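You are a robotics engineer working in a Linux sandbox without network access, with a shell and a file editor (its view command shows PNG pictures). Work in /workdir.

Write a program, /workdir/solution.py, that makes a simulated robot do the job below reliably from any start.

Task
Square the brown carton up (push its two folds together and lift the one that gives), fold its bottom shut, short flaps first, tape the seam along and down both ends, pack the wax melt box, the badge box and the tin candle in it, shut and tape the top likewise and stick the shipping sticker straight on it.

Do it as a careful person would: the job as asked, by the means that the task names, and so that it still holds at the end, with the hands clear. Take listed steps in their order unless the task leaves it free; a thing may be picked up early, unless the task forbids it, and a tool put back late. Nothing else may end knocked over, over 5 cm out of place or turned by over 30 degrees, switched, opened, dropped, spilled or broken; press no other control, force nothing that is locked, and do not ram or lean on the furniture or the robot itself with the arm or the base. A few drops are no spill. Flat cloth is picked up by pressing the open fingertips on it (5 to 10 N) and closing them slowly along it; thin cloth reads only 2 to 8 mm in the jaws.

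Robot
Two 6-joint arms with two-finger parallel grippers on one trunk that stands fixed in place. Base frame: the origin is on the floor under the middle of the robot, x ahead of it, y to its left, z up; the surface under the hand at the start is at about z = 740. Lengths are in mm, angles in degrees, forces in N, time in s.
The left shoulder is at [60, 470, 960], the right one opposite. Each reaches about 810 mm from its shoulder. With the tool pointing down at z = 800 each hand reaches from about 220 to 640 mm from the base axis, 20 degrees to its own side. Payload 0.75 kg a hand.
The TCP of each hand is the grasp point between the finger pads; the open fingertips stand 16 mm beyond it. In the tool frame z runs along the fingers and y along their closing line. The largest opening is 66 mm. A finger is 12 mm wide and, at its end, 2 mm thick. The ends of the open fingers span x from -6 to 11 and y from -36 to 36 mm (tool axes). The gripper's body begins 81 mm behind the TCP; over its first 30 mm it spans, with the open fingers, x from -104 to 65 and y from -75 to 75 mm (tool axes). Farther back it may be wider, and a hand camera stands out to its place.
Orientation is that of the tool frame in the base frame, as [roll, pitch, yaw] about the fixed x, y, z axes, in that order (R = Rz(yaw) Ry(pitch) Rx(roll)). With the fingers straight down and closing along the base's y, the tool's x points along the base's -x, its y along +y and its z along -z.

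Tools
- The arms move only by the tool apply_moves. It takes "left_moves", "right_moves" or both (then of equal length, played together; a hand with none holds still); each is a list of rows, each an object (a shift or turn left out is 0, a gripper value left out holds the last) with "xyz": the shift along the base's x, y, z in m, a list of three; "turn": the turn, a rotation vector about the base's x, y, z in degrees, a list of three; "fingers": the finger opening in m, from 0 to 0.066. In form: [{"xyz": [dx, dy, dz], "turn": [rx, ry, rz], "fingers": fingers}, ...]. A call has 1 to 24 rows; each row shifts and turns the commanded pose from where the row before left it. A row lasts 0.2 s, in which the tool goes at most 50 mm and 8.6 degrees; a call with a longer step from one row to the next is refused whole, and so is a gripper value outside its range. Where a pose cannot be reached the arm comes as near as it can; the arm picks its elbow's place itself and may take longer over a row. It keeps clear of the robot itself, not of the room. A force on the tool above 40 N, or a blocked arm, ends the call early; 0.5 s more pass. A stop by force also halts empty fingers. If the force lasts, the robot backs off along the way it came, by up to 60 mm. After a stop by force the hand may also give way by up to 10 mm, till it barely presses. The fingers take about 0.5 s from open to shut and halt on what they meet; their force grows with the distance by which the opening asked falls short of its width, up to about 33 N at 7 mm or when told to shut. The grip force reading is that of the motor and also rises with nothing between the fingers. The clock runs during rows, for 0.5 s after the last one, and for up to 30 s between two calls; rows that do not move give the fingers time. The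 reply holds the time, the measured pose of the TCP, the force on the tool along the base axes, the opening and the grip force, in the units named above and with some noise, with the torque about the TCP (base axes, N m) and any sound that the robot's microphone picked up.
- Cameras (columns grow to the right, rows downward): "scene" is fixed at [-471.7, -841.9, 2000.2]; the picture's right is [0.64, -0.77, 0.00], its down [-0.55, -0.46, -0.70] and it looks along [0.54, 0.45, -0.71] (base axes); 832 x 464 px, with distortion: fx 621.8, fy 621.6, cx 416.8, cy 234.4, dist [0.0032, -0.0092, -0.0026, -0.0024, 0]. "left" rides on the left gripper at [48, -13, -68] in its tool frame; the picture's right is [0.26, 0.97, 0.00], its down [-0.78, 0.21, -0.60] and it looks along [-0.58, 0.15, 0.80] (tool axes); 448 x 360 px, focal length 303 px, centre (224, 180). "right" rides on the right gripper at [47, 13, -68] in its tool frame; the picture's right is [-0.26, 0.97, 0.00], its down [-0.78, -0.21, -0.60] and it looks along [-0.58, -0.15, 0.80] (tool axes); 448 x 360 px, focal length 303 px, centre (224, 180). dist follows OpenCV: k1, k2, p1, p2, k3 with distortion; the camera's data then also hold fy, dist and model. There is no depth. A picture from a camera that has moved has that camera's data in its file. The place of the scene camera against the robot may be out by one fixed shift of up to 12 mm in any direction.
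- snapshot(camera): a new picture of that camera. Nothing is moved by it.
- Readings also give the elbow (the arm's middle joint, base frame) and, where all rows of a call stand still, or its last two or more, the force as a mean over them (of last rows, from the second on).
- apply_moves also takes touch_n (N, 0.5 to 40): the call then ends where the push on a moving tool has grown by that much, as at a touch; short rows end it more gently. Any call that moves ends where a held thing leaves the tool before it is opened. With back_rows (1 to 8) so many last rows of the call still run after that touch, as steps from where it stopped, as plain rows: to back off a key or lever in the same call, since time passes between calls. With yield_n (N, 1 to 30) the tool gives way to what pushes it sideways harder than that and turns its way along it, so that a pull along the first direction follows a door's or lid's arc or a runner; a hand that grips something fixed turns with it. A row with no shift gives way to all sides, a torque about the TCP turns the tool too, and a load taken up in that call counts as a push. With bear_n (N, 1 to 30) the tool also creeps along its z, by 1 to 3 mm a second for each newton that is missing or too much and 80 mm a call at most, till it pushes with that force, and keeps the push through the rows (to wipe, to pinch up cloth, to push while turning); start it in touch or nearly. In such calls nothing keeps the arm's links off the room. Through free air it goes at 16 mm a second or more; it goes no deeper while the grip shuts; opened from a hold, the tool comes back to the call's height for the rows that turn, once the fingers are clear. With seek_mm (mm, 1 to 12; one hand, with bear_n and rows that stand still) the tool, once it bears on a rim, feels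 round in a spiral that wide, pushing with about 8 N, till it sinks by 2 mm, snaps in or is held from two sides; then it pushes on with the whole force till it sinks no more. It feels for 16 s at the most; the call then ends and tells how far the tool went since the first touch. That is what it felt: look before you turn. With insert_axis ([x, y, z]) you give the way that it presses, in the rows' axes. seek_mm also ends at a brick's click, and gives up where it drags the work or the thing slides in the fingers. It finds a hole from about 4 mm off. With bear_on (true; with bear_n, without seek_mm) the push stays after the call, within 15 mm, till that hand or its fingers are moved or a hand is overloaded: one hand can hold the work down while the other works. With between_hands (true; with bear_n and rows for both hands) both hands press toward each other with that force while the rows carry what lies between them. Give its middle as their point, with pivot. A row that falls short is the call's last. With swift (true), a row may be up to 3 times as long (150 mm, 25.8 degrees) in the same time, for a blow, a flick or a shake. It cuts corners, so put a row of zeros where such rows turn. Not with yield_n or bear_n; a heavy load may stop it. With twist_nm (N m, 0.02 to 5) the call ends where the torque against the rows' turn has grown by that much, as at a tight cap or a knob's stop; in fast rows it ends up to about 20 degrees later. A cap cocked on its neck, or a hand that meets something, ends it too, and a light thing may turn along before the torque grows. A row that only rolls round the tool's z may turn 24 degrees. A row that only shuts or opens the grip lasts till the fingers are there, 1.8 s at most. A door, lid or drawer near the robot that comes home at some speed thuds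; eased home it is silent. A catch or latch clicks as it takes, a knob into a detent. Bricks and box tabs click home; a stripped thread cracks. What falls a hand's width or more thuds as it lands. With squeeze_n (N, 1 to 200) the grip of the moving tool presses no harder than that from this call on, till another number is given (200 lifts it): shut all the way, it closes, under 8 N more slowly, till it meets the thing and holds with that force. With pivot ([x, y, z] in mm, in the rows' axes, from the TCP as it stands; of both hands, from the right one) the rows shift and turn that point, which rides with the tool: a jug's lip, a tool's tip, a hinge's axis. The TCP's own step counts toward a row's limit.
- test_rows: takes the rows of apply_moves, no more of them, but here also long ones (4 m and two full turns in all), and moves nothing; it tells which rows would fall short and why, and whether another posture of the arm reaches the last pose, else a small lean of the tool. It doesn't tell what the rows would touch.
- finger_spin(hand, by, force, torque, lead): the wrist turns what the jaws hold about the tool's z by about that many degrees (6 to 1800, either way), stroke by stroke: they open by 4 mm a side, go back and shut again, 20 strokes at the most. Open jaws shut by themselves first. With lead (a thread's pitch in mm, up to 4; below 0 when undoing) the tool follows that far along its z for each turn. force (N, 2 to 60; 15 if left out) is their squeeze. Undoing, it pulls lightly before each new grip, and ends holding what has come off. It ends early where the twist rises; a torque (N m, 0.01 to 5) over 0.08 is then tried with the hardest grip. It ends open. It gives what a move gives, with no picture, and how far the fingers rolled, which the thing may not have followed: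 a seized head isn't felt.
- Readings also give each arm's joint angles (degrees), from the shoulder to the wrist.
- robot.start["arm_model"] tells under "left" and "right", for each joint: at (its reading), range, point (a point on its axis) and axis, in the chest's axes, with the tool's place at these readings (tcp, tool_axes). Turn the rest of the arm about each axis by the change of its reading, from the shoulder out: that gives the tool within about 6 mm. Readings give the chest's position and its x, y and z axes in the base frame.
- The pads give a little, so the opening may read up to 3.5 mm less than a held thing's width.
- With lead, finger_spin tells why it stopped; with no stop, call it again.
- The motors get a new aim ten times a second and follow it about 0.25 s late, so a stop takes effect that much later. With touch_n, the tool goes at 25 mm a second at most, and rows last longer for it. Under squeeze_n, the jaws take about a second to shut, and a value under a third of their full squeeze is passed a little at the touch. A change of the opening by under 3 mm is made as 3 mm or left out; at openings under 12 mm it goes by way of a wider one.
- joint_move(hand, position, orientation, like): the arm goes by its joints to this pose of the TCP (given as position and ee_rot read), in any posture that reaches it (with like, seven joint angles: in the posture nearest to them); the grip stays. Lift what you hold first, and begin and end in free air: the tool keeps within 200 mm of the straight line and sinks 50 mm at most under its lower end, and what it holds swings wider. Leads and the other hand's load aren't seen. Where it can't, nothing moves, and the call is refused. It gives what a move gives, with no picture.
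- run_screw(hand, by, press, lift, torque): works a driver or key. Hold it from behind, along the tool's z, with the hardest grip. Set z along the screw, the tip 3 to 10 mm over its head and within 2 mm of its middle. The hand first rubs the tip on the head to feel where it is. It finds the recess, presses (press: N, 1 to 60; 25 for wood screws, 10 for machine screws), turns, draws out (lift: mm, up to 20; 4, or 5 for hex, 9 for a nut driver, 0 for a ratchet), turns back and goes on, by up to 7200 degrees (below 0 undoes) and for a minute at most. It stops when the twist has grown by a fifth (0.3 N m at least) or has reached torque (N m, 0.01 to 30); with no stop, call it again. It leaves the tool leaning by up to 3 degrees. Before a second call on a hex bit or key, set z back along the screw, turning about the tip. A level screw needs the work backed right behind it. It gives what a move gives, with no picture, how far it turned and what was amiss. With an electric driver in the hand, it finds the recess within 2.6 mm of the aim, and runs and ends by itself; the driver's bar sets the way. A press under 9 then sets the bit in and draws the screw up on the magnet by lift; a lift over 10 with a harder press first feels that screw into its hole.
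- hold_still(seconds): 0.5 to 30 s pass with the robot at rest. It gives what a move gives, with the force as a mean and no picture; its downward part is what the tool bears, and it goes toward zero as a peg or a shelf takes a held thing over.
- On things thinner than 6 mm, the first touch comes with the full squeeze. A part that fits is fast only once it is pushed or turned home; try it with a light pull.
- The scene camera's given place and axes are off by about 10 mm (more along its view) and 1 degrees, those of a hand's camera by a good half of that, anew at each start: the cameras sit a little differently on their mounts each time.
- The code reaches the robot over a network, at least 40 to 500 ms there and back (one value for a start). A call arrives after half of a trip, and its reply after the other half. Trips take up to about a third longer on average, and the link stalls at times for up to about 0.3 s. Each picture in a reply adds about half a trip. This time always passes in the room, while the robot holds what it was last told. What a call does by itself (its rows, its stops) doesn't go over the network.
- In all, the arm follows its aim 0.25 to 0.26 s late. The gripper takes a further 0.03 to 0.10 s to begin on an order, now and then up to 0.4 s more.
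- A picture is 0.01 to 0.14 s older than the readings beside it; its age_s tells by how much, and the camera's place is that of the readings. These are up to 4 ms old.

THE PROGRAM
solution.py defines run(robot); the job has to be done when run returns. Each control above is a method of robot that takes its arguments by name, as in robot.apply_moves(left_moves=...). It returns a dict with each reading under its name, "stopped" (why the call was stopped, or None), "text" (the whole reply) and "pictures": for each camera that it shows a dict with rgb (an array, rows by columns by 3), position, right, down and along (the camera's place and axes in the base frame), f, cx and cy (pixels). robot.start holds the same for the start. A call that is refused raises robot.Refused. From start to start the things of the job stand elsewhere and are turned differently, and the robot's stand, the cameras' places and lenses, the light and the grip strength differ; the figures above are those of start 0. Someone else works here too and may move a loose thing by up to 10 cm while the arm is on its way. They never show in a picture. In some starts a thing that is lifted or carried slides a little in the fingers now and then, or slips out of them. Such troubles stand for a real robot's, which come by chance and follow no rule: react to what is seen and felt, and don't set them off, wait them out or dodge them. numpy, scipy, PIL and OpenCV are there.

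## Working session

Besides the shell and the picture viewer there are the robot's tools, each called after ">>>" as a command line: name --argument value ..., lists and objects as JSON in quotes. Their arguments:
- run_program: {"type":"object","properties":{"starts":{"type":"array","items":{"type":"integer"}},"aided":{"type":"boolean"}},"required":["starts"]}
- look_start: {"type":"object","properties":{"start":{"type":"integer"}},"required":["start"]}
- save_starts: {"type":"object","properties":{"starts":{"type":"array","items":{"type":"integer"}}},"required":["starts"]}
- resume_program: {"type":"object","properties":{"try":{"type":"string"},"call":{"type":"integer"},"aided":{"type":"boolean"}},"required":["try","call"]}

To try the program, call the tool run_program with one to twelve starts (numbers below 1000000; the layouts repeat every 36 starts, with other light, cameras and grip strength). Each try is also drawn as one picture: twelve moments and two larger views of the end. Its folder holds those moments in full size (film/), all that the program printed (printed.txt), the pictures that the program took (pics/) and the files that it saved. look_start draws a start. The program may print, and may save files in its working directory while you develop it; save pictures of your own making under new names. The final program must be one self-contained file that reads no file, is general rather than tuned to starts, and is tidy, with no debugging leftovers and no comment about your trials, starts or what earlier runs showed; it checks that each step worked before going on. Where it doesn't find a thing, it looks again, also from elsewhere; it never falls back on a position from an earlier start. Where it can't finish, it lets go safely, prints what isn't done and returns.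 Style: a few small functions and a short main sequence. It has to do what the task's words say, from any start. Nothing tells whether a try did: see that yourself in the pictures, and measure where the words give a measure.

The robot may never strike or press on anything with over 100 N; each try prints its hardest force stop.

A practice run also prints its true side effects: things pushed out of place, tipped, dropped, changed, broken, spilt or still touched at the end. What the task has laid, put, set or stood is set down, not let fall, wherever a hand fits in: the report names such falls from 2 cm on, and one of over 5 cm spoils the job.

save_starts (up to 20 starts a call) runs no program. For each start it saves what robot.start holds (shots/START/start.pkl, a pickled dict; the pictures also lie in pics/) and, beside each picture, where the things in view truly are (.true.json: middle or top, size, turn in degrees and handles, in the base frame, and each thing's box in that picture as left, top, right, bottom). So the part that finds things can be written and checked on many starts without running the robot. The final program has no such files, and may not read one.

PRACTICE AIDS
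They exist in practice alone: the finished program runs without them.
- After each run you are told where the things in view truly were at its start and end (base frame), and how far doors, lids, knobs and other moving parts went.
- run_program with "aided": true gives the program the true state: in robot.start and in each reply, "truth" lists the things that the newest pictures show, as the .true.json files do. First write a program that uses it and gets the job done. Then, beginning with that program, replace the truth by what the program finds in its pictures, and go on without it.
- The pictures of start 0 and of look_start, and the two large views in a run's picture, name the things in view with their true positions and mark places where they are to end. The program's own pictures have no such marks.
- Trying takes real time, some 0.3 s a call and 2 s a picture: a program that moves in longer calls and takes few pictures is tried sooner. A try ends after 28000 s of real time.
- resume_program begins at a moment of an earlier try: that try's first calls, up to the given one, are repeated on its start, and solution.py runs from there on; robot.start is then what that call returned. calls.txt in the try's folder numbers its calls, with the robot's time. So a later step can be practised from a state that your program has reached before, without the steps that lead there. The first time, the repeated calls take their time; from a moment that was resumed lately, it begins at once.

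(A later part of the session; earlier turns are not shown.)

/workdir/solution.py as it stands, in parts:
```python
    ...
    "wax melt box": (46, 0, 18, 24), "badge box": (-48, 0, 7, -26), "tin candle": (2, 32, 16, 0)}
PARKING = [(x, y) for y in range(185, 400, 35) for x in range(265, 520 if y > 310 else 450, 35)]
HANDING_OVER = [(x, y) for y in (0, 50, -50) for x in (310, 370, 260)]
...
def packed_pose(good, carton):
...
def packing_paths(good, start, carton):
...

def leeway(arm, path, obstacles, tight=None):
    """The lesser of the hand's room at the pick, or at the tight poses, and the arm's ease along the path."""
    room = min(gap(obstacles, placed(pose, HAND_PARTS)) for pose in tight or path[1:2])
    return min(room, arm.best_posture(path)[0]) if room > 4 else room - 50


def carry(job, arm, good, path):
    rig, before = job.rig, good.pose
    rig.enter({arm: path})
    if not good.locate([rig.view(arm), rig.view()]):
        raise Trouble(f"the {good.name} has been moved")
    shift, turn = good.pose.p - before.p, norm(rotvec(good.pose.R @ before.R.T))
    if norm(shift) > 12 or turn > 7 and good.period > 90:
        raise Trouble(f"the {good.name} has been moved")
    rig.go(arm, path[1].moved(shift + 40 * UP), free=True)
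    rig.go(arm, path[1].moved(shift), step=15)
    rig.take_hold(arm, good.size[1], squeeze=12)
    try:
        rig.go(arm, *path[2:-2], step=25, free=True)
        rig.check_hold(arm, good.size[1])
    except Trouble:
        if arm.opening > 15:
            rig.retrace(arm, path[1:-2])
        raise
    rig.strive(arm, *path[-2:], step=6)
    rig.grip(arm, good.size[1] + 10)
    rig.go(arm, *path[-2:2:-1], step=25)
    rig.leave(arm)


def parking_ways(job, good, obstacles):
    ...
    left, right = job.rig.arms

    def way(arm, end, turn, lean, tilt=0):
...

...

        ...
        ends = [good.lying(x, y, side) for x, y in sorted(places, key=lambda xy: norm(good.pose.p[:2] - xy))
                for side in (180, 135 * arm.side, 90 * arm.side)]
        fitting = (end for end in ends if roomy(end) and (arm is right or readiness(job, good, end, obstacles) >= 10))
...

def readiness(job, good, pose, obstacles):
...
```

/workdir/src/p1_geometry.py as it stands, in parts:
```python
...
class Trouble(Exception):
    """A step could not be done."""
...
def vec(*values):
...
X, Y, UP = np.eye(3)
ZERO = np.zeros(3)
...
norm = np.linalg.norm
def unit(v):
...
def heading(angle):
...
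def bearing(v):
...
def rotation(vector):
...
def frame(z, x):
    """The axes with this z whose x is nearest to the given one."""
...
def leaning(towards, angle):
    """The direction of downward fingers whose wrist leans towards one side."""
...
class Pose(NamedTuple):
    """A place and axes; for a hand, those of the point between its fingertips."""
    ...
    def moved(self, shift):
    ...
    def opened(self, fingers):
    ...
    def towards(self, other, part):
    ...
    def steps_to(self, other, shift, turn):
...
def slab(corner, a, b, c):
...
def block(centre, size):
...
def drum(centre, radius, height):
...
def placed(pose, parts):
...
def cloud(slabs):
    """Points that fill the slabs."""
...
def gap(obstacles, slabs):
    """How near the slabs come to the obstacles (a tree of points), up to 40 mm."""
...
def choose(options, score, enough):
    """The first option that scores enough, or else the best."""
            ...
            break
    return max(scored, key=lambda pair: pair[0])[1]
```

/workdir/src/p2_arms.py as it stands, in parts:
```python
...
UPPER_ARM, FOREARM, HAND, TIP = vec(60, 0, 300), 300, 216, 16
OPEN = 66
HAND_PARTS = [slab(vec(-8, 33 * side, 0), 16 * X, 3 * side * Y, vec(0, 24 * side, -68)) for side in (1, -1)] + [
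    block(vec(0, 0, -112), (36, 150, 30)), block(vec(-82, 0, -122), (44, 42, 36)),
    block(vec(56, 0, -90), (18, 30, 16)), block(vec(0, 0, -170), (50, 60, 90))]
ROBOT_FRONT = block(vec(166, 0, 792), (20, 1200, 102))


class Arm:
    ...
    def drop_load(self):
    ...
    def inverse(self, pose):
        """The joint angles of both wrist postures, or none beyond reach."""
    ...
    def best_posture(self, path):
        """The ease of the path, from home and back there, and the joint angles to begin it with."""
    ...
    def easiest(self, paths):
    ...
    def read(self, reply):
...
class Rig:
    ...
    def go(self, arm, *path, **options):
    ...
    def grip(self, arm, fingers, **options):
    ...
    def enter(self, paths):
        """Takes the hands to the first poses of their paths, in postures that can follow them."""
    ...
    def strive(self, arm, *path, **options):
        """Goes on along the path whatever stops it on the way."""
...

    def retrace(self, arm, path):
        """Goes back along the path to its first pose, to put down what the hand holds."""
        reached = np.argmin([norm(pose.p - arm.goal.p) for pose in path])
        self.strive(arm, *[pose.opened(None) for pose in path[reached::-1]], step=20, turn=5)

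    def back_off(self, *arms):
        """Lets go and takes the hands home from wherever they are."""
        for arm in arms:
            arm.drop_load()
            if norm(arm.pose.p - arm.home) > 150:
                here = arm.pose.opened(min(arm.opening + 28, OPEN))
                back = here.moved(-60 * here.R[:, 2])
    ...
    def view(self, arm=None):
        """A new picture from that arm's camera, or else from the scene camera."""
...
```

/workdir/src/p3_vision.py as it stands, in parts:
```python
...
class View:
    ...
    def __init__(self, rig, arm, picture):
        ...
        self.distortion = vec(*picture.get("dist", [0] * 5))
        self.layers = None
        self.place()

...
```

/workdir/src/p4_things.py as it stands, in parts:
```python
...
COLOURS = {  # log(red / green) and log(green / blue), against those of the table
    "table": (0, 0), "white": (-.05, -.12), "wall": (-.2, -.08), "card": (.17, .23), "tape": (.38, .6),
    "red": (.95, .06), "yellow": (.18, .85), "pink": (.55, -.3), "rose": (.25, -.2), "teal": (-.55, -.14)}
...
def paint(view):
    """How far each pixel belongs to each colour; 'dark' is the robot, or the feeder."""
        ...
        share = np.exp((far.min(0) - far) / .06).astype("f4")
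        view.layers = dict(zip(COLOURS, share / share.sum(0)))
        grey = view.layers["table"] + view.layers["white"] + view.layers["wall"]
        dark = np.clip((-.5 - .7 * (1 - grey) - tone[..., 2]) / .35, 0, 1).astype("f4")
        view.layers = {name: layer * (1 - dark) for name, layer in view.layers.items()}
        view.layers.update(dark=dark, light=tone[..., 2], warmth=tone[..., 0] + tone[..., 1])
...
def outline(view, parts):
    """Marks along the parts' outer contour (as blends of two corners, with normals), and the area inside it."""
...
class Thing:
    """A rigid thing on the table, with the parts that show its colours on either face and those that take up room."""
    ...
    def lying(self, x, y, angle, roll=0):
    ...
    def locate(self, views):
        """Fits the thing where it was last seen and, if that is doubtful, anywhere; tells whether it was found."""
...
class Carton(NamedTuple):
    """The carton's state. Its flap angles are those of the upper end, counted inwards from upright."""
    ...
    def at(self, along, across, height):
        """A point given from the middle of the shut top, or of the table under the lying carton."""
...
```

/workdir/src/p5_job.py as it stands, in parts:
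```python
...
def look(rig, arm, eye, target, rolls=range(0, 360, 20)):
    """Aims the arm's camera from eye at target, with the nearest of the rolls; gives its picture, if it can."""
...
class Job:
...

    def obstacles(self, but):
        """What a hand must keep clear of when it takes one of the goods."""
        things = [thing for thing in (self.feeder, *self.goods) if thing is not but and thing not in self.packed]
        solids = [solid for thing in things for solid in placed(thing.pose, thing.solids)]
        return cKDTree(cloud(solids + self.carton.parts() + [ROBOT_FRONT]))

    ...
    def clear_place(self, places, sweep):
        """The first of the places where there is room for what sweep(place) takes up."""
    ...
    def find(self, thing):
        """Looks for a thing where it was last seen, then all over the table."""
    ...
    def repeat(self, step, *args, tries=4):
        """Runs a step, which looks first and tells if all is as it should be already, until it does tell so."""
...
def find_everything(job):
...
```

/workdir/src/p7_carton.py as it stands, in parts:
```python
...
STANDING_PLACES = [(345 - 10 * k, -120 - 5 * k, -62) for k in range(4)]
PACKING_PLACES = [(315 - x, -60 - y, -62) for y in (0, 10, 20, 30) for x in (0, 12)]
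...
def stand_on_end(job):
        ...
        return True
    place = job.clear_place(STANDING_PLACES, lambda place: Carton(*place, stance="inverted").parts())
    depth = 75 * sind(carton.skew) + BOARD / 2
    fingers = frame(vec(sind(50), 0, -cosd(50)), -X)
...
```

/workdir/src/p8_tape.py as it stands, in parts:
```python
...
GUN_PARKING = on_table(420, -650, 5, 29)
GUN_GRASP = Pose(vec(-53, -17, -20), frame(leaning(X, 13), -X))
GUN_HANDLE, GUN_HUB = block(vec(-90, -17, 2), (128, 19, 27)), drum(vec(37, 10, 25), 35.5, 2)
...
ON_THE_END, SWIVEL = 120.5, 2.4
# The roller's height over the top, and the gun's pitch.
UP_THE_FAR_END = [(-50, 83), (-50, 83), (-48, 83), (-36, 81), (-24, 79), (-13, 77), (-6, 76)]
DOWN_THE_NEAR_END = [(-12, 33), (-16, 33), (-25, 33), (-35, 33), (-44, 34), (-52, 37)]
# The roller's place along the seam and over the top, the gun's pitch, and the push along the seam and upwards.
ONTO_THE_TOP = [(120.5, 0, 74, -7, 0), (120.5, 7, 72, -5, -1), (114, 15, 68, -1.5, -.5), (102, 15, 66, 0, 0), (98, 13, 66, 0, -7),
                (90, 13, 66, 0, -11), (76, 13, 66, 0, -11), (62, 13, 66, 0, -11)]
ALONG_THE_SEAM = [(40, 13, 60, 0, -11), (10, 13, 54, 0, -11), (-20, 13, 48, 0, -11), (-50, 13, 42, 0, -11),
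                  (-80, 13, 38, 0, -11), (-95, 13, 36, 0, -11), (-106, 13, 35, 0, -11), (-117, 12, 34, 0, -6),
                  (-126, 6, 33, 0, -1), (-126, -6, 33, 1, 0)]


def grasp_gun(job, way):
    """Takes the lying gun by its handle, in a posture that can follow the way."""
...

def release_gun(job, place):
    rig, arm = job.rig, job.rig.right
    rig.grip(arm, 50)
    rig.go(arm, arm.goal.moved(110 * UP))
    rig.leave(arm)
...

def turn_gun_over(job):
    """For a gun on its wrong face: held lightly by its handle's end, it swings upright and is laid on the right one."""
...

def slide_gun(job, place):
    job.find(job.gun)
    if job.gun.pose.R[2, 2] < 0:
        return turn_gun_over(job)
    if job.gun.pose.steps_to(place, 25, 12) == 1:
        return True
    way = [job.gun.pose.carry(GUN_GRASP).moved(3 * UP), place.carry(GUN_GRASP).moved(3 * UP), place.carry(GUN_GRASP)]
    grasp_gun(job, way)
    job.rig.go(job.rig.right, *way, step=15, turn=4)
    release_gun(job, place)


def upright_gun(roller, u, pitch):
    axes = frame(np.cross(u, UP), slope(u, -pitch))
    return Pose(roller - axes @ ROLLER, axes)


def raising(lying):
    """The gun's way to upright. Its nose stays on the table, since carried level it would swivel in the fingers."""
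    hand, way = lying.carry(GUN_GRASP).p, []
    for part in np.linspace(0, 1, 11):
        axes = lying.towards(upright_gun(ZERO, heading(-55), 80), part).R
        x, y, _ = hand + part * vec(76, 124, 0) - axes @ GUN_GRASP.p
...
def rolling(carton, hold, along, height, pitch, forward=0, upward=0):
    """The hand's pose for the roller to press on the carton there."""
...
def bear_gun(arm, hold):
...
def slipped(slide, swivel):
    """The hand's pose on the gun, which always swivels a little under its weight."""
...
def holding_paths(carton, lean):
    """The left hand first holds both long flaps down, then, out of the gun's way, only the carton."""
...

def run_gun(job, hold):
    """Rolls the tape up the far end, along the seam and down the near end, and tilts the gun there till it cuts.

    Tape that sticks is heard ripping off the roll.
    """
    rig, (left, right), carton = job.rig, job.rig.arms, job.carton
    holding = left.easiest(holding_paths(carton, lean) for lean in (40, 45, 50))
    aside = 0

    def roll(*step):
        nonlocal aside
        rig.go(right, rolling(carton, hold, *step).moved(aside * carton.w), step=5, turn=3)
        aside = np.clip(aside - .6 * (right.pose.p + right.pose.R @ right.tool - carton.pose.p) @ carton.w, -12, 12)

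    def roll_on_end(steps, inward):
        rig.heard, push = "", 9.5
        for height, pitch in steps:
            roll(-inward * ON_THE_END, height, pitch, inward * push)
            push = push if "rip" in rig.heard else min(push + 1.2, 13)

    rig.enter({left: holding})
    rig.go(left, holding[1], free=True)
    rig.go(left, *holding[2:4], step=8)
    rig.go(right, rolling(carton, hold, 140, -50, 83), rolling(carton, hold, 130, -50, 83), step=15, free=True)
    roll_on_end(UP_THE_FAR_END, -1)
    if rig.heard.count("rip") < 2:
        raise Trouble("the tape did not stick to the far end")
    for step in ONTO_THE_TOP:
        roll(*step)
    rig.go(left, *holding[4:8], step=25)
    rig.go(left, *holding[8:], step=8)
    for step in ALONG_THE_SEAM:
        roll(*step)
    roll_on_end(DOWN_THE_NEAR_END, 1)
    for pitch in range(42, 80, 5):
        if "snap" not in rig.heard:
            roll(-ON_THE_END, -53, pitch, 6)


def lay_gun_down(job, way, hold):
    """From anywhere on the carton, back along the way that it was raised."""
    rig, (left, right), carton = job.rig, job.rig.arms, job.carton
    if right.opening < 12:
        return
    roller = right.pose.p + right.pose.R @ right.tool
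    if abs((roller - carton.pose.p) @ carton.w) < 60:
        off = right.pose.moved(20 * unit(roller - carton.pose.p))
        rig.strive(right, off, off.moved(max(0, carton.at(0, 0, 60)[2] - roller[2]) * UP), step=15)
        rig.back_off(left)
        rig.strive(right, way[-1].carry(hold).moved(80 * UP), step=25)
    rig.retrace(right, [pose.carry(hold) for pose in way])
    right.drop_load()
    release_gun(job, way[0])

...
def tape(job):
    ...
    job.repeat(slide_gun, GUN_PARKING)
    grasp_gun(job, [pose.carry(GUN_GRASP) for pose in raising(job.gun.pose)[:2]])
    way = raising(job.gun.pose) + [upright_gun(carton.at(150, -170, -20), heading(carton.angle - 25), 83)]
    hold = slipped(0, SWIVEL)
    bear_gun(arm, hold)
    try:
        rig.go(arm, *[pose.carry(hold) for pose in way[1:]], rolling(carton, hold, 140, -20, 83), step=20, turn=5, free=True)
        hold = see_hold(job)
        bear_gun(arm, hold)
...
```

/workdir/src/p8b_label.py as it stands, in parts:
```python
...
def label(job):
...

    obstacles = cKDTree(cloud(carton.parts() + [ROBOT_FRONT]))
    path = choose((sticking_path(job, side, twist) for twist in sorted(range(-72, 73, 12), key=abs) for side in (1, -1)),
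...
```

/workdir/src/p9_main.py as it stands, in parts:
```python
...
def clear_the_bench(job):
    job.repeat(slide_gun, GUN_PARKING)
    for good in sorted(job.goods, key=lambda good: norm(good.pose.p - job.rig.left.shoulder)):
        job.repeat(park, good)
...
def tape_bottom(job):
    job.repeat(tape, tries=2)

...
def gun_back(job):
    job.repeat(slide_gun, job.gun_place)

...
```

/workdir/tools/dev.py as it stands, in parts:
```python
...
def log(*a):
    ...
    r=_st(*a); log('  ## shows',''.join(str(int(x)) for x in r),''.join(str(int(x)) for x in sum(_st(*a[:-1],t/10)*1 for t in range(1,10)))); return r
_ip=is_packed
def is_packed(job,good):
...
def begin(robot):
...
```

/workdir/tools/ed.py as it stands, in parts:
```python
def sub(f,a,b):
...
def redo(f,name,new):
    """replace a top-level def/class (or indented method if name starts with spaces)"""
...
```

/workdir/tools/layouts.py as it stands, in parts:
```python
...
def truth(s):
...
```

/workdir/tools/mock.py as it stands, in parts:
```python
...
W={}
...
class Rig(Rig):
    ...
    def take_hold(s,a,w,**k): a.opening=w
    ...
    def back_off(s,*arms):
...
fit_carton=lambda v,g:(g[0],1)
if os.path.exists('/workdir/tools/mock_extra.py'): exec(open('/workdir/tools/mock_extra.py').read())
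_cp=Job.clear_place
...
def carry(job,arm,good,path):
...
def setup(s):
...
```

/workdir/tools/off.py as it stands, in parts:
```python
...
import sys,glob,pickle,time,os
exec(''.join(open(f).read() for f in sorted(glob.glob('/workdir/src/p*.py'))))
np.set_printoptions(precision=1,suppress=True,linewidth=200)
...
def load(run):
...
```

```bash
cd /workdir; cp -r src /tmp/src_085; cat > /tmp/e.py <<'EOF'
exec(open('/workdir/tools/ed.py').read())
# --- hand and platform
sub('p2','''HAND_PARTS = [slab(vec(-8, 33 * side, 0), 16 * X, 3 * side * Y, vec(0, 24 * side, -68)) for side in (1, -1)] + [
''','''HAND_PARTS = [slab(vec(-6, 33 * side, 0), 12 * X, 3 * side * Y, vec(flare, 29 * side, -68))
              for side in (1, -1) for flare in (18, -18)] + [
''')
sub('p2',"ROBOT_FRONT = block(vec(166, 0, 792), (20, 1200, 102))\n","PLATFORM_FRONT, PLATFORM_TOP = 178, 845  # the robot keeps its hands out of this corner\n")
sub('p5',"return cKDTree(cloud(solids + self.carton.parts() + [ROBOT_FRONT]))","return cKDTree(cloud(solids + self.carton.parts()))")
sub('p8b',"cKDTree(cloud(carton.parts() + [ROBOT_FRONT]))","cKDTree(cloud(carton.parts()))")
redo('p6','leeway','''
def leeway(arm, path, obstacles, tight=None):
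    """The lesser of the hand's room at the pick, or at the tight poses, and the arm's ease along the path."""
    parts = [part for pose in tight or path[1:2] for part in placed(pose, HAND_PARTS)]
    x, _, z = cloud(parts).T
    room = min(gap(obstacles, parts), np.maximum(x - PLATFORM_FRONT, z - PLATFORM_TOP).min() + 3)
    return min(room, arm.best_posture(path)[0]) if room > 4 else room - 50
''')
sub('p2',"            if norm(arm.pose.p - arm.home) > 150:\n","            if arm.pose.p[2] < 1000:\n")
redo('p2','    retrace','''
    def retrace(self, arm, path):
        """Goes back along the path to its first pose, to put down what the hand holds, as long as it holds it."""
        reached = np.argmin([norm(pose.p - arm.goal.p) for pose in path])
        for pose in path[reached::-1]:
            if arm.opening > 12:
                self.strive(arm, pose.opened(None), step=20, turn=5)
''')
# --- goods
sub('p4','''        view.layers = dict(zip(COLOURS, share / share.sum(0)))
        grey = view.layers["table"] + view.layers["white"] + view.layers["wall"]
''','''        view.hues = dict(zip(COLOURS, share / share.sum(0)))
        grey = view.hues["table"] + view.hues["white"] + view.hues["wall"]
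''') if False else None
sub('p3','''        self.layers = None
''','''        self.layers = self.hues = None
''')
import glob
f=[g for g in glob.glob('/workdir/src/p*.py') if 'view.layers = dict(zip(COLOURS' in open(g).read()][0]
sub(f,'''        view.layers = dict(zip(COLOURS, share / share.sum(0)))
        grey = view.layers["table"] + view.layers["white"] + view.layers["wall"]
''','''        view.hues = dict(zip(COLOURS, share / share.sum(0)))
        grey = view.hues["table"] + view.hues["white"] + view.hues["wall"]
''')
sub(f,"for name, layer in view.layers.items()}","for name, layer in view.hues.items()}")
redo('p6','is_packed','''
def share_inside(view, good, carton):
    """How much of the good's colour shows inside the carton, however dim, against all that could."""
    paint(view)
    shown = cv2.medianBlur(sum(view.hues[name] for name in good.colours), 5) > .5
    inside = outline(view, placed(carton.pose, [block(ZERO, (206, 146, 96))]))[1]
    return (shown * inside).sum() / (outline(view, placed(packed_pose(good, carton), good.faces[0]))[1].sum() + 1)


def is_packed(job, good):
    views = (view for eye in (-25, 10) for view in look(job.rig, job.rig.left, job.carton.at(eye, 0, 240), job.carton.pose.p))
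    return any(share_inside(view, good, job.carton) > .12 for view in views)
''')
sub('p6','''    if not good.locate([rig.view(arm), rig.view()]):
        raise Trouble(f"the {good.name} has been moved")
    shift, turn''','''    good.locate([rig.view(arm), rig.view()])
    shift, turn''')
sub('p6',"    rig.go(arm, path[1].moved(shift), step=15)\n","    rig.go(arm, path[1].moved(shift), step=15, touch_n=18)\n")
sub('p6','''        if arm.opening > 15:
            rig.retrace(arm, path[1:-2])
''','''        rig.retrace(arm, path[1:-2])
''')
# --- standing
sub('p7','''    place = job.clear_place(STANDING_PLACES, lambda place: Carton(*place, stance="inverted").parts())
''','''
    def hanging(place):
        parts = Carton(*place, stance="inverted").parts()
        return parts + [part + 45 * heading(place[2] + 90) for part in parts]

    place = job.clear_place(STANDING_PLACES + [(315, y, -62) for y in (-150, -165, -180)], hanging)
''')
EOF
python3 /tmp/e.py; cat > /tmp/t.py <<'EOF'
exec(open('/workdir/tools/off.py').read())
goods=(Thing("wax melt box", ("yellow",), (100, 52, 32)),Thing("badge box", ("pink", "rose"), (75, 50, 28)),Thing("tin candle", ("teal",), (54, 54, 36), 45, {0: [drum(15 * UP, 27, 6)]}))
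import re
for r in ('085_start0','085_start16','085_start33','082_start16'):
    rig,V,T=load(r); L=open(glob.glob(f'/workdir/runs/{r}')[0]+'/log.txt').read()
    C=[(int(m[1]),[float(x) for x in m[2].split()]) for m in re.finditer(r'## \[(\d+)\] see_carton upright ([-\d. ]+) flaps',L)]
    for v in V:
        if 'is_packed' in v.by:
            c=[x for n,x in C if n<v.n][-1]; c=Carton(*c,stance='upright')
            print(r,v.n,['%.2f'%share_inside(v,g,c) for g in goods],[g.name[:3] for g in goods if g.name in v.truth and norm(vec(*v.truth[g.name]['centre'])-c.pose.p)<110])
EOF
python3 /tmp/t.py
```

```text
085_start0 524 ['0.52', '0.00', '0.00'] ['wax']
085_start0 548 ['0.52', '0.65', '0.00'] ['wax', 'bad']
085_start16 418 ['0.50', '0.00', '0.00'] ['wax']
085_start16 442 ['0.51', '0.62', '0.00'] ['wax', 'bad']
085_start16 466 ['0.32', '0.50', '0.69'] ['wax', 'bad', 'tin']
085_start33 421 ['0.52', '0.00', '0.00'] ['wax']
085_start33 445 ['0.53', '0.65', '0.00'] ['wax', 'bad']
085_start33 469 ['0.33', '0.52', '0.65'] ['wax', 'bad', 'tin']
```

```bash
cd /workdir; cat > /tmp/e.py <<'EOF'
exec(open('/workdir/tools/ed.py').read())
sub('p8','''GUN_GRASP = Pose(''','''GUN_TURNING = GUN_PARKING.carry(Pose(-40 * X, rotation(180 * Y)))
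GUN_GRASP = Pose(''')
sub('p8','''# The roller's height over the top, and the gun's pitch.
''','''# The fingers' place along the parked gun, their height, and the hand's lean towards its handle.
TURNING_OVER = [(70, 130, 0), (70, 40, 0), (70, 0, 0), (35, 120, -8), (-10, 280, -25), (-25, 280, 45),
                (-45, 190, 40), (-85, 100, 28), (-110, 0, 13)]
# The roller's height over the top, and the gun's pitch.
''')
sub('p8',"DOWN_THE_NEAR_END = [(-12, 33), (-16, 33), (-25, 33), (-35, 33), (-44, 34), (-52, 37)]\n","DOWN_THE_NEAR_END = (-10, -16, -25, -34, -43, -51)\n")
sub('p8',"(102, 15, 66, 0, 0), (98, 13, 66, 0, -7),\n                (90, 13, 66, 0, -11), (76, 13, 66, 0, -11)","(96, 15, 66, 0, 0), (93, 13, 66, 0, -7),\n                (85, 13, 66, 0, -11), (74, 13, 66, 0, -11)")
sub('p8','''(-95, 13, 36, 0, -11), (-106, 13, 35, 0, -11), (-117, 12, 34, 0, -6),
                  (-126, 6, 33, 0, -1), (-126, -6, 33, 1, 0)]''','''(-95, 13, 35, 0, -11), (-106, 13, 32, 0, -11), (-117, 12, 28, 0, -6),
                  (-126, 6, 24, 0, -1), (-126, -6, 20, 1, 0)]''')
redo('p8','grasp_gun','''
def grasp_gun(job, grasp, way):
    """Takes the lying gun by its handle, in a posture that can follow the way."""
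    rig, arm, gun, before = job.rig, job.rig.right, job.gun, job.gun.pose
    rig.enter({arm: [before.carry(grasp).moved(130 * UP).opened(OPEN), *way]})
    if gun.locate([rig.view(arm), rig.view()]) and before.steps_to(gun.pose, 12, 6) > 1:
        raise Trouble("the tape gun has been moved")
    grasp = gun.pose.carry(grasp).opened(46)
    rig.go(arm, grasp.moved(50 * UP), free=True)
    rig.go(arm, grasp, step=15, touch_n=18)
    rig.take_hold(arm, 20)
''')
redo('p8','turn_gun_over','''
def handle_grasp(along, slant, tilt=0, side=-1):
    axes = rotation(tilt * X) @ frame(leaning(X, slant), side * X)
    return Pose(vec(along, -17, 0) + TIP * axes[:, 2], axes)


def turn_gun_over(job):
    """For a gun on its wrong face: lifted by its handle's end, it swivels to hang, and is swung over and laid down."""
    rig, arm = job.rig, job.rig.right
    path = arm.easiest([GUN_PARKING.carry(handle_grasp(along, -lean, 0, side)).moved(height * UP)
                        for along, height, lean in TURNING_OVER] for side in (1, -1))
    grasp_gun(job, GUN_TURNING.inverse().carry(path[0]), path)
    rig.go(arm, *path[1:], step=20, turn=6)
    release_gun(job, GUN_PARKING)
''')
sub('p8',"[(70, 130, 0), (70, 40, 0), (70, 0, 0), (35","[(70, 0, 0), (35")
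redo('p8','slide_gun','''
def slide_gun(job, place):
    """Slides the gun to the place; one that has fallen may need another grasp, two goes, or to be turned over."""
    job.find(job.gun)
    arm, start = job.rig.right, job.gun.pose
    wrong_face = start.R[2, 2] < 0
    place = GUN_TURNING if wrong_face else place
    if start.steps_to(place, 25, 12) == 1:
        return turn_gun_over(job) if wrong_face else True
    grasps = [GUN_GRASP][wrong_face:] + [handle_grasp(-85, slant, tilt + 180 * wrong_face, side) for tilt in (0, 20, -20)
                                         for slant in (0, 20, -20, 45, -45) for side in (-1, 1)]
    ends = [place, start.towards(place, .5), start._replace(p=(start.p + place.p) / 2)]

    def way(end, grasp):
        return [start.carry(grasp).moved(3 * UP), end.carry(grasp).moved(3 * UP), end.carry(grasp)]

    obstacles = job.obstacles()
    end, grasp = choose(itertools.product(ends, grasps), lambda option: leeway(arm, way(*option), obstacles, way(*option)), 8)
    grasp_gun(job, grasp, way(end, grasp))
    job.rig.go(arm, *way(end, grasp), step=15, turn=4)
    release_gun(job, end)
''')
sub('p5',"    def obstacles(self, but):\n        \"\"\"What a hand must keep clear of when it takes one of the goods.\"\"\"","    def obstacles(self, but=None):\n        \"\"\"What a hand must keep clear of when it takes a thing.\"\"\"")
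redo('p8','run_gun','''
def run_gun(job, hold):
    """Rolls the tape up the far end, along the seam and down the near end, and tilts the gun there till it cuts.

    Tape that sticks is heard ripping off the roll.
    """
    rig, (left, right), carton = job.rig, job.rig.arms, job.carton
    holding = left.easiest(holding_paths(carton, lean) for lean in (40, 45, 50))
    top, aside = carton.at(0, 0, 0), 0

    def roller():
        return right.pose.p + right.pose.R @ right.tool - top

    def roll(*step):
        nonlocal aside
        rig.go(right, rolling(carton, hold, *step).moved(aside * carton.w), step=5, turn=3)
        aside = np.clip(aside - .6 * roller() @ carton.w, -12, 12)

    def roll_on_end(steps, inward, push):
        rig.heard, most = "", push + 3.5
        for height, pitch in steps:
            roll(-inward * ON_THE_END, height, pitch, inward * push)
            push = push if "rip" in rig.heard else min(push + 1.2, most)

    rig.enter({left: holding})
    rig.go(left, holding[1], free=True)
    rig.go(left, *holding[2:4], step=8)
    rig.go(right, rolling(carton, hold, 140, -50, 83), rolling(carton, hold, 130, -50, 83), step=15, free=True)
    roll_on_end(UP_THE_FAR_END, -1, 9.5)
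    if rig.heard.count("rip") < 2:
        raise Trouble("the tape did not stick to the far end")
    for step in ONTO_THE_TOP:
        roll(*step)
    rig.go(left, *holding[4:8], step=25)
    rig.go(left, *holding[8:], step=8)
    for along, height, *rest in ALONG_THE_SEAM:
        roll(along, min(height, roller()[2] + 3) if along > -100 else height, *rest)
    steps = [(height, lowest_pitch(top[2] + height)) for height in DOWN_THE_NEAR_END]
    roll_on_end(steps, 1, 10.5)
    for pitch in np.arange(max(steps[-1][1], 27) + 5, 60, 5):
        if "snap" not in rig.heard:
            roll(-ON_THE_END, -52, pitch, 7)
''')
sub('p8','''def run_gun(job, hold):''','''def lowest_pitch(roller_height):
    """A low pitch keeps the blade off the near end and the twist on the grip small; the robot's platform limits it."""
    return max(13, 20 + .37 * (835 - roller_height))


def run_gun(job, hold):''')
redo('p8','lay_gun_down','''
def lay_gun_down(job, way, hold):
    """From anywhere on the carton, back along the way that it was raised."""
    rig, (left, right), carton = job.rig, job.rig.arms, job.carton
    roller = right.pose.p + right.pose.R @ right.tool
    if abs((roller - carton.pose.p) @ carton.w) < 60:
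        off = right.pose.moved(20 * unit(roller - carton.pose.p))
        rig.strive(right, off, off.moved(max(0, carton.at(0, 0, 35)[2] - roller[2]) * UP), step=15)
        rig.back_off(left)
        way = way[:-1] + [upright_gun(carton.at(10, -170, 35), heading(carton.angle - 15), 65)]
    rig.retrace(right, [pose.carry(hold) for pose in way])
    right.drop_load()
    release_gun(job, way[0])
''')
sub('p8','''    grasp_gun(job, [pose.carry(GUN_GRASP) for pose in raising(job.gun.pose)[:2]])
''','''    grasp_gun(job, GUN_GRASP, [pose.carry(GUN_GRASP) for pose in raising(job.gun.pose)[:2]])
''')
sub('p8','''    hold = slipped(0, SWIVEL)
    bear_gun(arm, hold)
    try:
        rig.go(arm, *[pose.carry(hold) for pose in way[1:]], rolling(carton, hold, 140, -20, 83), step=20, turn=5, free=True)
''','''    fresh, hold = slipped(0, SWIVEL), slipped(80, SWIVEL)  # till it is seen, it may have slid to the handle's end
    bear_gun(arm, fresh)
    try:
        rig.go(arm, *[pose.carry(fresh) for pose in way[1:]], rolling(carton, fresh, 140, -20, 83), step=20, turn=5, free=True)
''')
sub('p8',"    job.repeat(slide_gun, GUN_PARKING)\n","    job.repeat(slide_gun, GUN_PARKING, tries=9)\n")
sub('p8','''def release_gun(job, place):
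    rig, arm = job.rig, job.rig.right
    rig.grip(arm, 50)
''','''def release_gun(job, place):
    rig, arm = job.rig, job.rig.right
    rig.grip(arm, 46)
''')
s=open('/workdir/src/p9_main.py').read().replace("job.repeat(tape, tries=2)","job.repeat(tape, tries=5)").replace("job.repeat(slide_gun, job.gun_place)","job.repeat(slide_gun, job.gun_place, tries=9)"); open('/workdir/src/p9_main.py','w').write(s)
EOF
python3 /tmp/e.py; cat tools/mock_extra.py; time python3 tools/mock.py 16 8 -v | tr -s ' ' | cut -c1-150 | grep -E "tape|gun|FAIL|stand|^[0-9]"
```

```text
look=lambda *a,**k:[]
see_hold=lambda job:slipped(0,SWIVEL)
seam_is_taped=lambda job,c:np.array([job.carton.stance=="inverted"])
is_taped=lambda job:min(job.carton.left,job.carton.right)>80
is_packed=lambda job,good:True
Job.find=lambda s,t:None
def _see(s):
    if s.guesses: s.carton,s.guesses=s.guesses[0],[]
    return s.carton
Job.see_carton=_see
sticker_on=lambda job:getattr(job,'stuck',None)
_label=label
def label(job):
    p=job.see_carton()[:3]; r=_label(job)
    if job.see_carton()[:3]==p: job.stuck=1
    else: W[('label','place',str(np.round(job.carton[:3])))]=(0,'')
    return r
_clasp=clasp
def clasp(job,place,turning=False):
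    if not turning: W[('shift','place',str(np.round(place)))]=(0,'')
    _clasp(job,place,turning)
_sp=sticking_path
def sticking_path(job,side,twist):
    W[('twist','','')]=(0 if twist else 1,twist); return _sp(job,side,twist)
_bend=bend
def bend(job,sides,first,last,*a):
    if last<100: return _bend(job,sides,first,last,*a)
    P=job.carton.parts(); tree=cKDTree(np.vstack([p[0]+np.array(list(itertools.product(np.linspace(0,1,70),np.linspace(0,1,25),(0,1))))@(p[[4,2,1]]-p[0]) for p in (P[1],P[7])])); mv=job.rig.move
    def move(paths,**k):
        for arm,path in paths.items():
            for p in path:
                H=np.vstack([h[0]+np.array(list(itertools.product(*[np.linspace(0,1,14)]*3)))@(h[[4,2,1]]-h[0]) for h in placed(p,HAND_PARTS[2:])])
                note(('short '+job.carton.stance,arm.name[0],'rail'),tree.query(H,distance_upper_bound=40)[0].min())
        mv(paths,**k)
    job.rig.move=move; _bend(job,sides,first,last,*a); job.rig.move=mv
16 FAIL clear_the_bench Traceback (most recent call last):
 File "<string>", line 1431, in slide_gun
16 0s
8 FAIL clear_the_bench Traceback (most recent call last):
 File "<string>", line 1431, in slide_gun
8 0s
real	0m0.674s
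user	0m0.813s
sys	0m0.054s
```

```bash
cd /workdir; cat > /tmp/e.py <<'EOF'
exec(open('/workdir/tools/ed.py').read())
sub('p8',"wrong_face = start.R[2, 2] < 0","wrong_face = bool(start.R[2, 2] < 0)")
sub('p8','''    roller = right.pose.p + right.pose.R @ right.tool
    if abs(''','''    roller = right.pose.p + right.pose.R @ right.tool
    if right.opening > 12 and abs(''')
sub('/workdir/tools/mock_extra.py','HAND_PARTS[2:]','HAND_PARTS[4:]')
EOF
python3 /tmp/e.py; time python3 tools/mock.py 16 8 -v | tr -s ' ' | cut -c1-150 | grep -E "tape|gun|FAIL|stand|^[0-9]"; time tools/mockall | cut -c1-130 | grep -vE "place|twist" | head -70
```

```text
16 9s 
 slide_gun r ease 25 (([ 326., -675., 758.]), ([-25., 45., 92., -21., 84., -20.])) 
 stand_on_end l ease 14 (([264., -57., 992.]), ([ 76., 13., 103., -65., 22., 7.])) 
 stand_on_end l platform 9 [ 273. -182. 895.] 
 tape r ease 14 (([ 71., -74., 952.]), ([ 78., 14., 155., 161., 82., -74.])) 
 tape r platform 3 [ 81. -75. 933.] 
 tape l ease 21 (([339., 22., 890.]), ([ 66., 20., 104., -46., 29., 69.])) 
8 9s 
 slide_gun r ease 27 (([ 360., -400., 1030.]), ([12., -1., 94., 2., 99., 7.])) 
 stand_on_end carton feeder 18 [ 315 -165 -62] 
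 stand_on_end place [ 315 -165 -62] 0 
 stand_on_end l ease 11 (([ 238., -259., 895.]), ([ 85., 59., 53., -96., 31., 36.])) 
 stand_on_end l platform 3 [ 238. -259. 895.] 
 tape r ease 11 (([ 66., -134., 952.]), ([ 75., 11., 167., 157., 91., -76.])) 
 tape r platform 3 [ 76. -135. 933.] 
 tape l ease 14 (([ 327., -168., 850.]), ([ 76., 56., 49., -41., 47., 64.])) 
 tape l feeder 37 
0 8s 
3 10s 
 park l feeder 4 
 open_out l ease 1 (([ 328, -139, 972]), ([ 62, 52, 26, 13, 75, 154])) 
 label l feeder 7 
6 8s 
7 9s 
8 8s 
 park l feeder 9 
 square_up l ease 0 (([ 340, -176, 744]), ([ 62, 70, 37, 24, 43, -132])) 
9 9s 
13 9s 
17 FAIL clear_the_bench Traceback (most recent call last):
 File "/workdir/tools/mockpy", line 68, in <module>
 for step in STEPS[1:]: step(job)
 ~~~~^^^^^
 File "<string>", line 1740, in clear_the_bench
 File "<string>", line 965, in repeat
 File "<string>", line 1084, in park
 File "<string>", line 158, in choose
ValueError: max() iterable argument is empty

20 7s 
23 8s 
 park r feeder 3 
24 9s 
 park l feeder 3 
25 7s 
30 7s 
 slide_flat r ease 2 (([426, -3, 831]), ([ 52, 62, 27, 0, 90, -36]))
31 10s 
real	0m18.401s
user	0m18.521s
sys	0m0.080s

real	2m20.057s
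user	4m30.866s
sys	0m0.170s
```

```bash
cd /workdir; cat > /tmp/t.py <<'EOF'
import sys; sys.argv=['x','-c']
src=open('/workdir/tools/mock.py').read().split("if __name__")[0]; exec(src)
for s in (17,24,23,3):
    job=setup(s); print(s,[(g.name[:3],g.pose.p[:2],round(bearing(g.pose.R[:,0]))) for g in (*job.goods,job.feeder)],np.round(job.carton[:3]))
    W.clear()
    try: clear_the_bench(job)
    except Exception as e: print('fail',e)
    for k,v in W.items():
        if k[0]=='carry' or v[0]<8: print('   ',k,v)
EOF
python3 /tmp/t.py | cut -c1-230
```

```text
17 [('wax', array([482.,  98.]), 12), ('bad', array([339., 321.]), -117), ('tin', array([313., 113.]), 107), ('sti', array([480., 290.]), 0)] [ 351. -134.  -89.]
fail max() iterable argument is empty
    ('carry', 'bad', 'l', '[342. 327.]', '[342. 325.]', 45) (-1, '')
    ('carry', 'tin', 'l', '[313. 113.]', '[300. 185.]', 0) (-1, '')
    ('carry', 'wax', 'l', '[485.  99.]', '[425. 151.]', 15) (-1, '')
24 [('wax', array([330., -53.]), 80), ('bad', array([289., 175.]), 50), ('tin', array([234.,  43.]), 156), ('sti', array([413., 116.]), -6)] [ 455. -343.  -83.]
    ('carry', 'bad', 'l', '[292. 179.]', '[265. 180.]', 30) (-1, '')
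    ('park', 'l', 'ease') (5, (array([272., 180., 854.]), array([ 53.,  -2., 140.,   4.,  13.,  -5.])))
    ('park', 'l', 'feeder') (3, '')
    ('carry', 'tin', 'l', '[234.  43.]', '[335. 255.]', 0) (-1, '')
    ('carry', 'wax', 'l', '[330. -56.]', '[440. 252.]', 15) (-1, '')
23 [('wax', array([490.,  60.]), 85), ('bad', array([408., 235.]), -7), ('tin', array([350.,  97.]), -48), ('sti', array([620.,  93.]), -3)] [ 511. -209.  -82.]
    ('carry', 'tin', 'l', '[350.  97.]', '[300. 185.]', 0) (-1, '')
    ('carry', 'wax', 'r', '[491.  67.]', '[377.  50.]', 45) (-1, '')
    ('park', 'r', 'ease') (6, (array([491.,  67., 758.]), array([ 43.,  64.,  51.,  49.,  39., -74.])))
    ('park', 'r', 'feeder') (3, '')
    ('carry', 'wax', 'l', '[370.  50.]', '[300. 290.]', 0) (-1, '')
3 [('wax', array([413., -15.]), -174), ('bad', array([245., 126.]), 93), ('tin', array([282.,  -3.]), -97), ('sti', array([353., 216.]), -4)] [ 342. -253.  -91.]
    ('carry', 'bad', 'l', '[245. 126.]', '[265. 360.]', 13) (-1, '')
    ('park', 'l', 'feeder') (4, '')
    ('carry', 'tin', 'l', '[282.  -3.]', '[440. 325.]', 0) (-1, '')
    ('carry', 'wax', 'l', '[416. -15.]', '[512. 393.]', 15) (-1, '')
```

```bash
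cd /workdir; cat > /tmp/t.py <<'EOF'
import sys; sys.argv=['x','-c']
src=open('/workdir/tools/mock.py').read().split("if __name__")[0]; exec(src)
job=setup(17); wax,badge,tin=job.goods
tin.pose=tin.lying(300,185,180); badge.pose=badge.lying(342,325,180)
ob=job.obstacles(wax); R=[]
for x in range(245,600,35):
  for y in range(150,440,35):
    for side in (180,135,90,45):
        e=wax.lying(x,y,side); g=gap(ob,placed(e,wax.solids))
        if g>15: R.append((round(readiness(job,wax,e,ob)),round(g),x,y,side))
print(sorted(R)[::-1][:30])
b=badge.lying(339,321,-117); ob=job.obstacles(badge); c=Carton(*PACKING_PLACES[0],stance='upright')
for p in packing_paths(badge,b,c): print(leeway(job.rig.left,p,ob), job.rig.left.best_posture(p)[0])
EOF
python3 /tmp/t.py | cut -c1-700
```

```text
[(18, 40, 595, 430, 135), (18, 40, 595, 430, 90), (18, 40, 560, 430, 135), (18, 40, 455, 150, 180), (18, 40, 420, 150, 180), (18, 40, 280, 430, 45), (18, 40, 245, 430, 45), (18, 40, 245, 395, 45), (18, 32, 420, 430, 45), (18, 32, 385, 150, 90), (18, 30, 595, 395, 90), (18, 30, 595, 360, 90), (18, 30, 560, 430, 90), (18, 30, 525, 430, 90), (18, 30, 490, 430, 90), (18, 30, 455, 430, 90), (18, 30, 420, 430, 90), (18, 30, 420, 150, 90), (18, 30, 385, 430, 90), (18, 30, 350, 430, 90), (18, 30, 315, 430, 90), (18, 30, 280, 430, 90), (18, 27, 315, 430, 45), (18, 26, 525, 430, 135), (18, 26, 525, 430, 45), (18, 26, 490, 430, 135), (18, 26, 490, 430, 45), (18, 26, 490, 150, 45), (18, 26, 455, 430, 45
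-48.433182491682416 19.212116428056873
4.164140927862861 19.212116428056873
```

```bash
cd /workdir; python3 - <<'EOF'
import cv2,numpy as np,glob
ims=[cv2.imread(glob.glob(f'shots/{s}/pics/*scene.png')[0] if glob.glob(f'shots/{s}/pics/*scene.png') else glob.glob(f'shots/{s}/*scene*.png')[0]) for s in (17,24,23,8)]
cv2.imwrite('view/a.png',np.vstack([np.hstack(ims[:2]),np.hstack(ims[2:])]))
EOF
```

```text
(no output)
```

View /workdir/view/a.png

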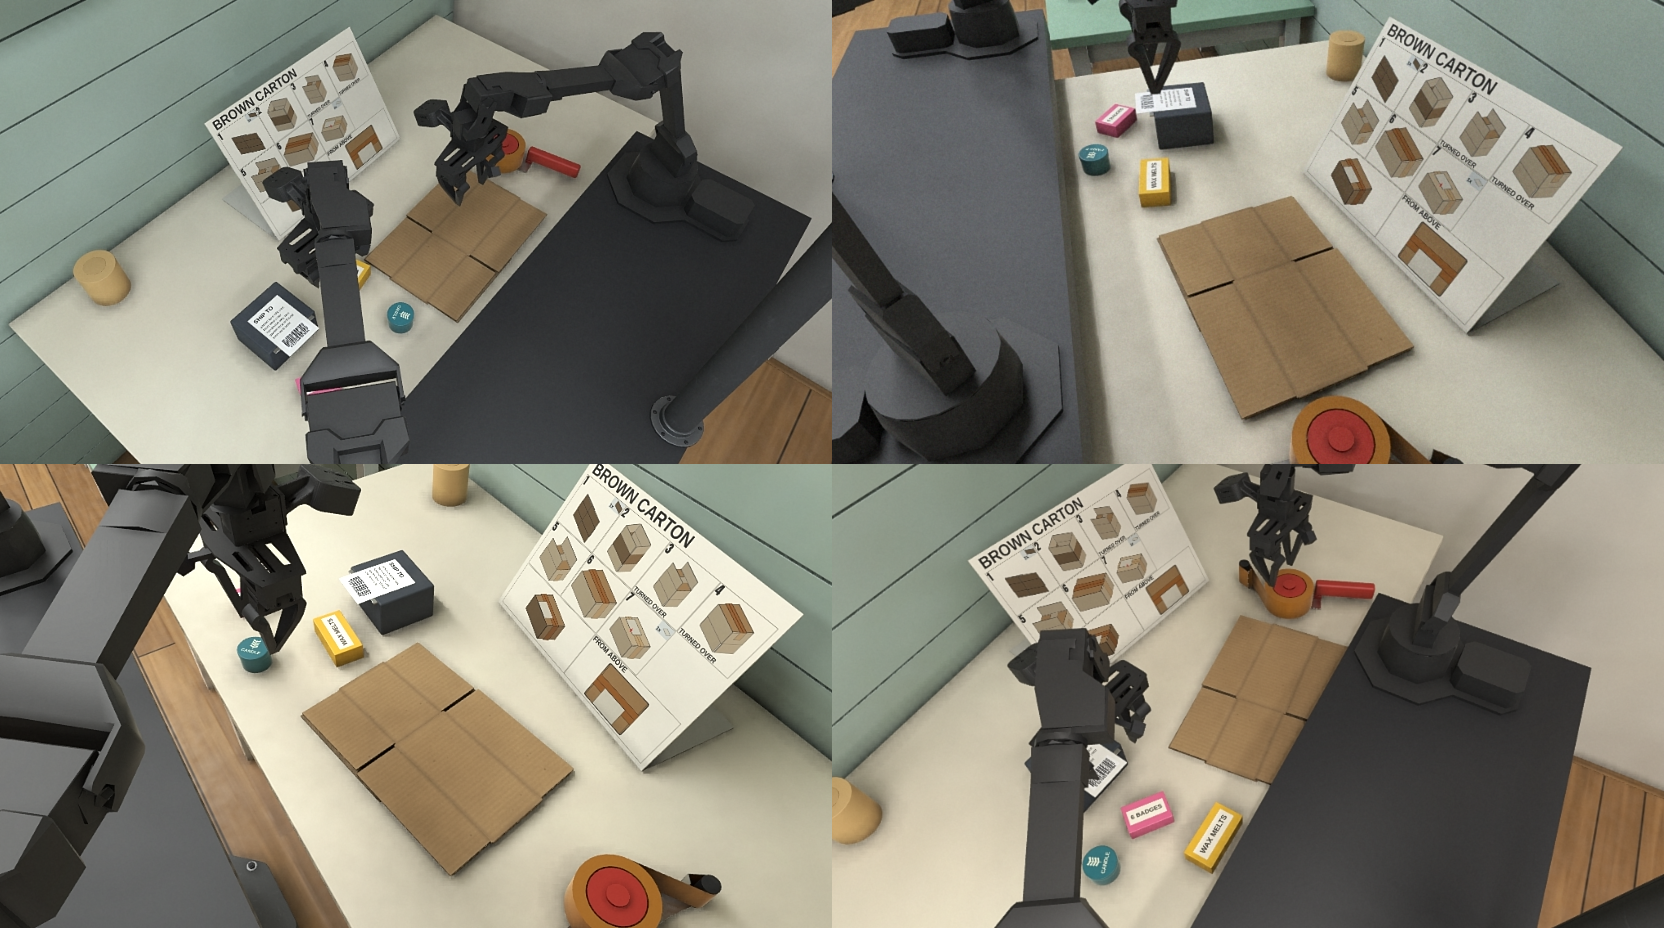

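```bash
cd /workdir; cat > /tmp/e.py <<'EOF'
exec(open('/workdir/tools/ed.py').read())
sub('p6',"range(265, 520 if y > 310 else 450, 35)","range(265, 590 if y > 310 else 450, 35)")
sub('p6',"for side in (180, 135 * arm.side, 90 * arm.side)]","for side in (180, 135 * arm.side, 90 * arm.side, 45 * arm.side)]")
sub('p1','''    return max(scored, key=lambda pair: pair[0])[1]
''','''    if not scored:
        raise Trouble("there is no room")
    return max(scored, key=lambda pair: pair[0])[1]
''')
EOF
python3 /tmp/e.py; python3 tools/mock.py 17 -c | cut -c1-150
cat > /tmp/t.py <<'EOF'
import sys; sys.argv=['x']
src=open('/workdir/tools/mock.py').read().split("if __name__")[0]; exec(src)
rng=np.random.default_rng(0); bad=0
job=setup(16); job.carton=Carton(372,-110,-3,88,52,88,52,88,'inverted')
for g,y in zip(job.goods,(200,290,380)): g.pose=g.lying(330,y,0)
_r=release_gun
for k in range(40):
    W.clear(); x,y,a,roll=rng.uniform(280,580),rng.uniform(-760,-330),rng.uniform(-180,180),180*(k%2)
    job.gun.pose=job.gun.lying(x,y,a,roll); n=0
    try:
        while not slide_gun(job,GUN_PARKING) and n<9: n+=1
    except Exception as e: print('  fail',e)
    print(round(x),round(y),round(a),roll,'n',n,[(k[2],v[0]) for k,v in W.items() if v[0]<6])
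EOF
python3 /tmp/t.py | cut -c1-200 | paste -sd'|' | fold -w 220
```

```text
17 6s 
    carry bad l [342. 327.] [342. 325.] 45 -1  
    carry tin l [313. 113.] [300. 185.] 0 -1  
    carry wax l [482.  98.] [265. 395.] 0 -1  
    carry wax l [280. 410.] [327. -82.] 18 -1  
    carry bad l [362. 325.] [305. -42.] 7 -1  
    carry tin l [303. 185.] [317. -64.] 16 -1 
471 -644 -165 0 n 1 []|285 -410 149 180 n 2 []|462 -446 16 0 n 1 []|561 -409 -179 180 n 2 []|537 -746 83 0 n 1 []|333 -389 15 180 n 3 []|370 -578 -170 0 n 1 []|317 -472 53 180 n 2 [('platform', 5)]|465 -595 179 0 n 1 [('
ease', 3)]|574 -465 54 180 n 2 []|487 -593 -131 0 n 1 []|496 -534 -68 180 n 2 []|426 -378 156 0 n 1 []|387 -514 -64 180 n 2 []|458 -615 -39 0 n 1 []|547 -662 44 180 n 2 []|305 -402 103 0 n 1 []|352 -383 -159 180 n 2 []|3
81 -695 -18 0 n 1 []|519 -661 -161 180 n 2 []|401 -675 -147 0 n 1 []|454 -632 62 180 n 2 []|340 -355 -49 0 n 1 []|312 -489 154 180 n 2 []|412 -350 0 0 n 1 []|408 -493 178 180 n 2 []|565 -562 93 0 n 1 []|429 -532 103 180 
n 2 []|404 -444 76 0 n 1 []|560 -711 82 180 n 2 []|558 -344 -175 0 n 2 []|539 -338 165 180 n 2 []|325 -342 140 0 n 1 []|527 -554 -96 180 n 2 []|521 -363 -84 0 n 1 []|442 -570 155 180 n 2 []|292 -445 41 0 n 1 []|289 -451 
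-174 180 n 2 []|507 -540 154 0 n 1 []|300 -398 -156 180 n 2 []
```

```bash
cd /workdir; cat > tools/x11.py <<'EOF'

def run(robot):
    global GUN_TURNING
    job=begin(robot); rig=job.rig; arm=rig.right; find_everything(job); T0=GUN_TURNING
    rng=np.random.default_rng(int(abs(robot.start['left_position'][0])*10))
    for k,what in enumerate('tdtdd'):
        log('==== round',k,what,CALLS[0])
        try: job.repeat(slide_gun,GUN_PARKING,tries=9)
        except Trouble as e: log('==== FAILED',e); return
        try:
            if what=='t':
                P=GUN_PARKING.carry(Pose(vec(-40,-34,0),rotation(180*UP))); job.repeat(slide_gun,P)
                GUN_TURNING=P
                try: turn_gun_over(job)
                finally: GUN_TURNING=T0
            else:
                grasp_gun(job,GUN_GRASP,[p.carry(GUN_GRASP) for p in raising(job.gun.pose)[:2]])
                c=Carton(372,-110,-3,stance='inverted'); fresh=slipped(0,SWIVEL); bear_gun(arm,fresh)
                way=raising(job.gun.pose)+[upright_gun(c.at(10,-200,35),heading(-18),65)]
                way[-1]=way[-2].towards(way[-1],rng.uniform(0,.8))
                rig.go(arm,*[p.carry(fresh) for p in way[1:]],step=20,turn=5); rig.grip(arm,30); rig.back_off(arm)
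        except Trouble as e: rig.back_off(arm)
    log('==== last')
    try: job.repeat(slide_gun,GUN_PARKING,tries=9)
    except Trouble as e: log('==== FAILED',e); return
    log('==== end')
EOF
tools/bd x=x11
```

```text
(no output)
```

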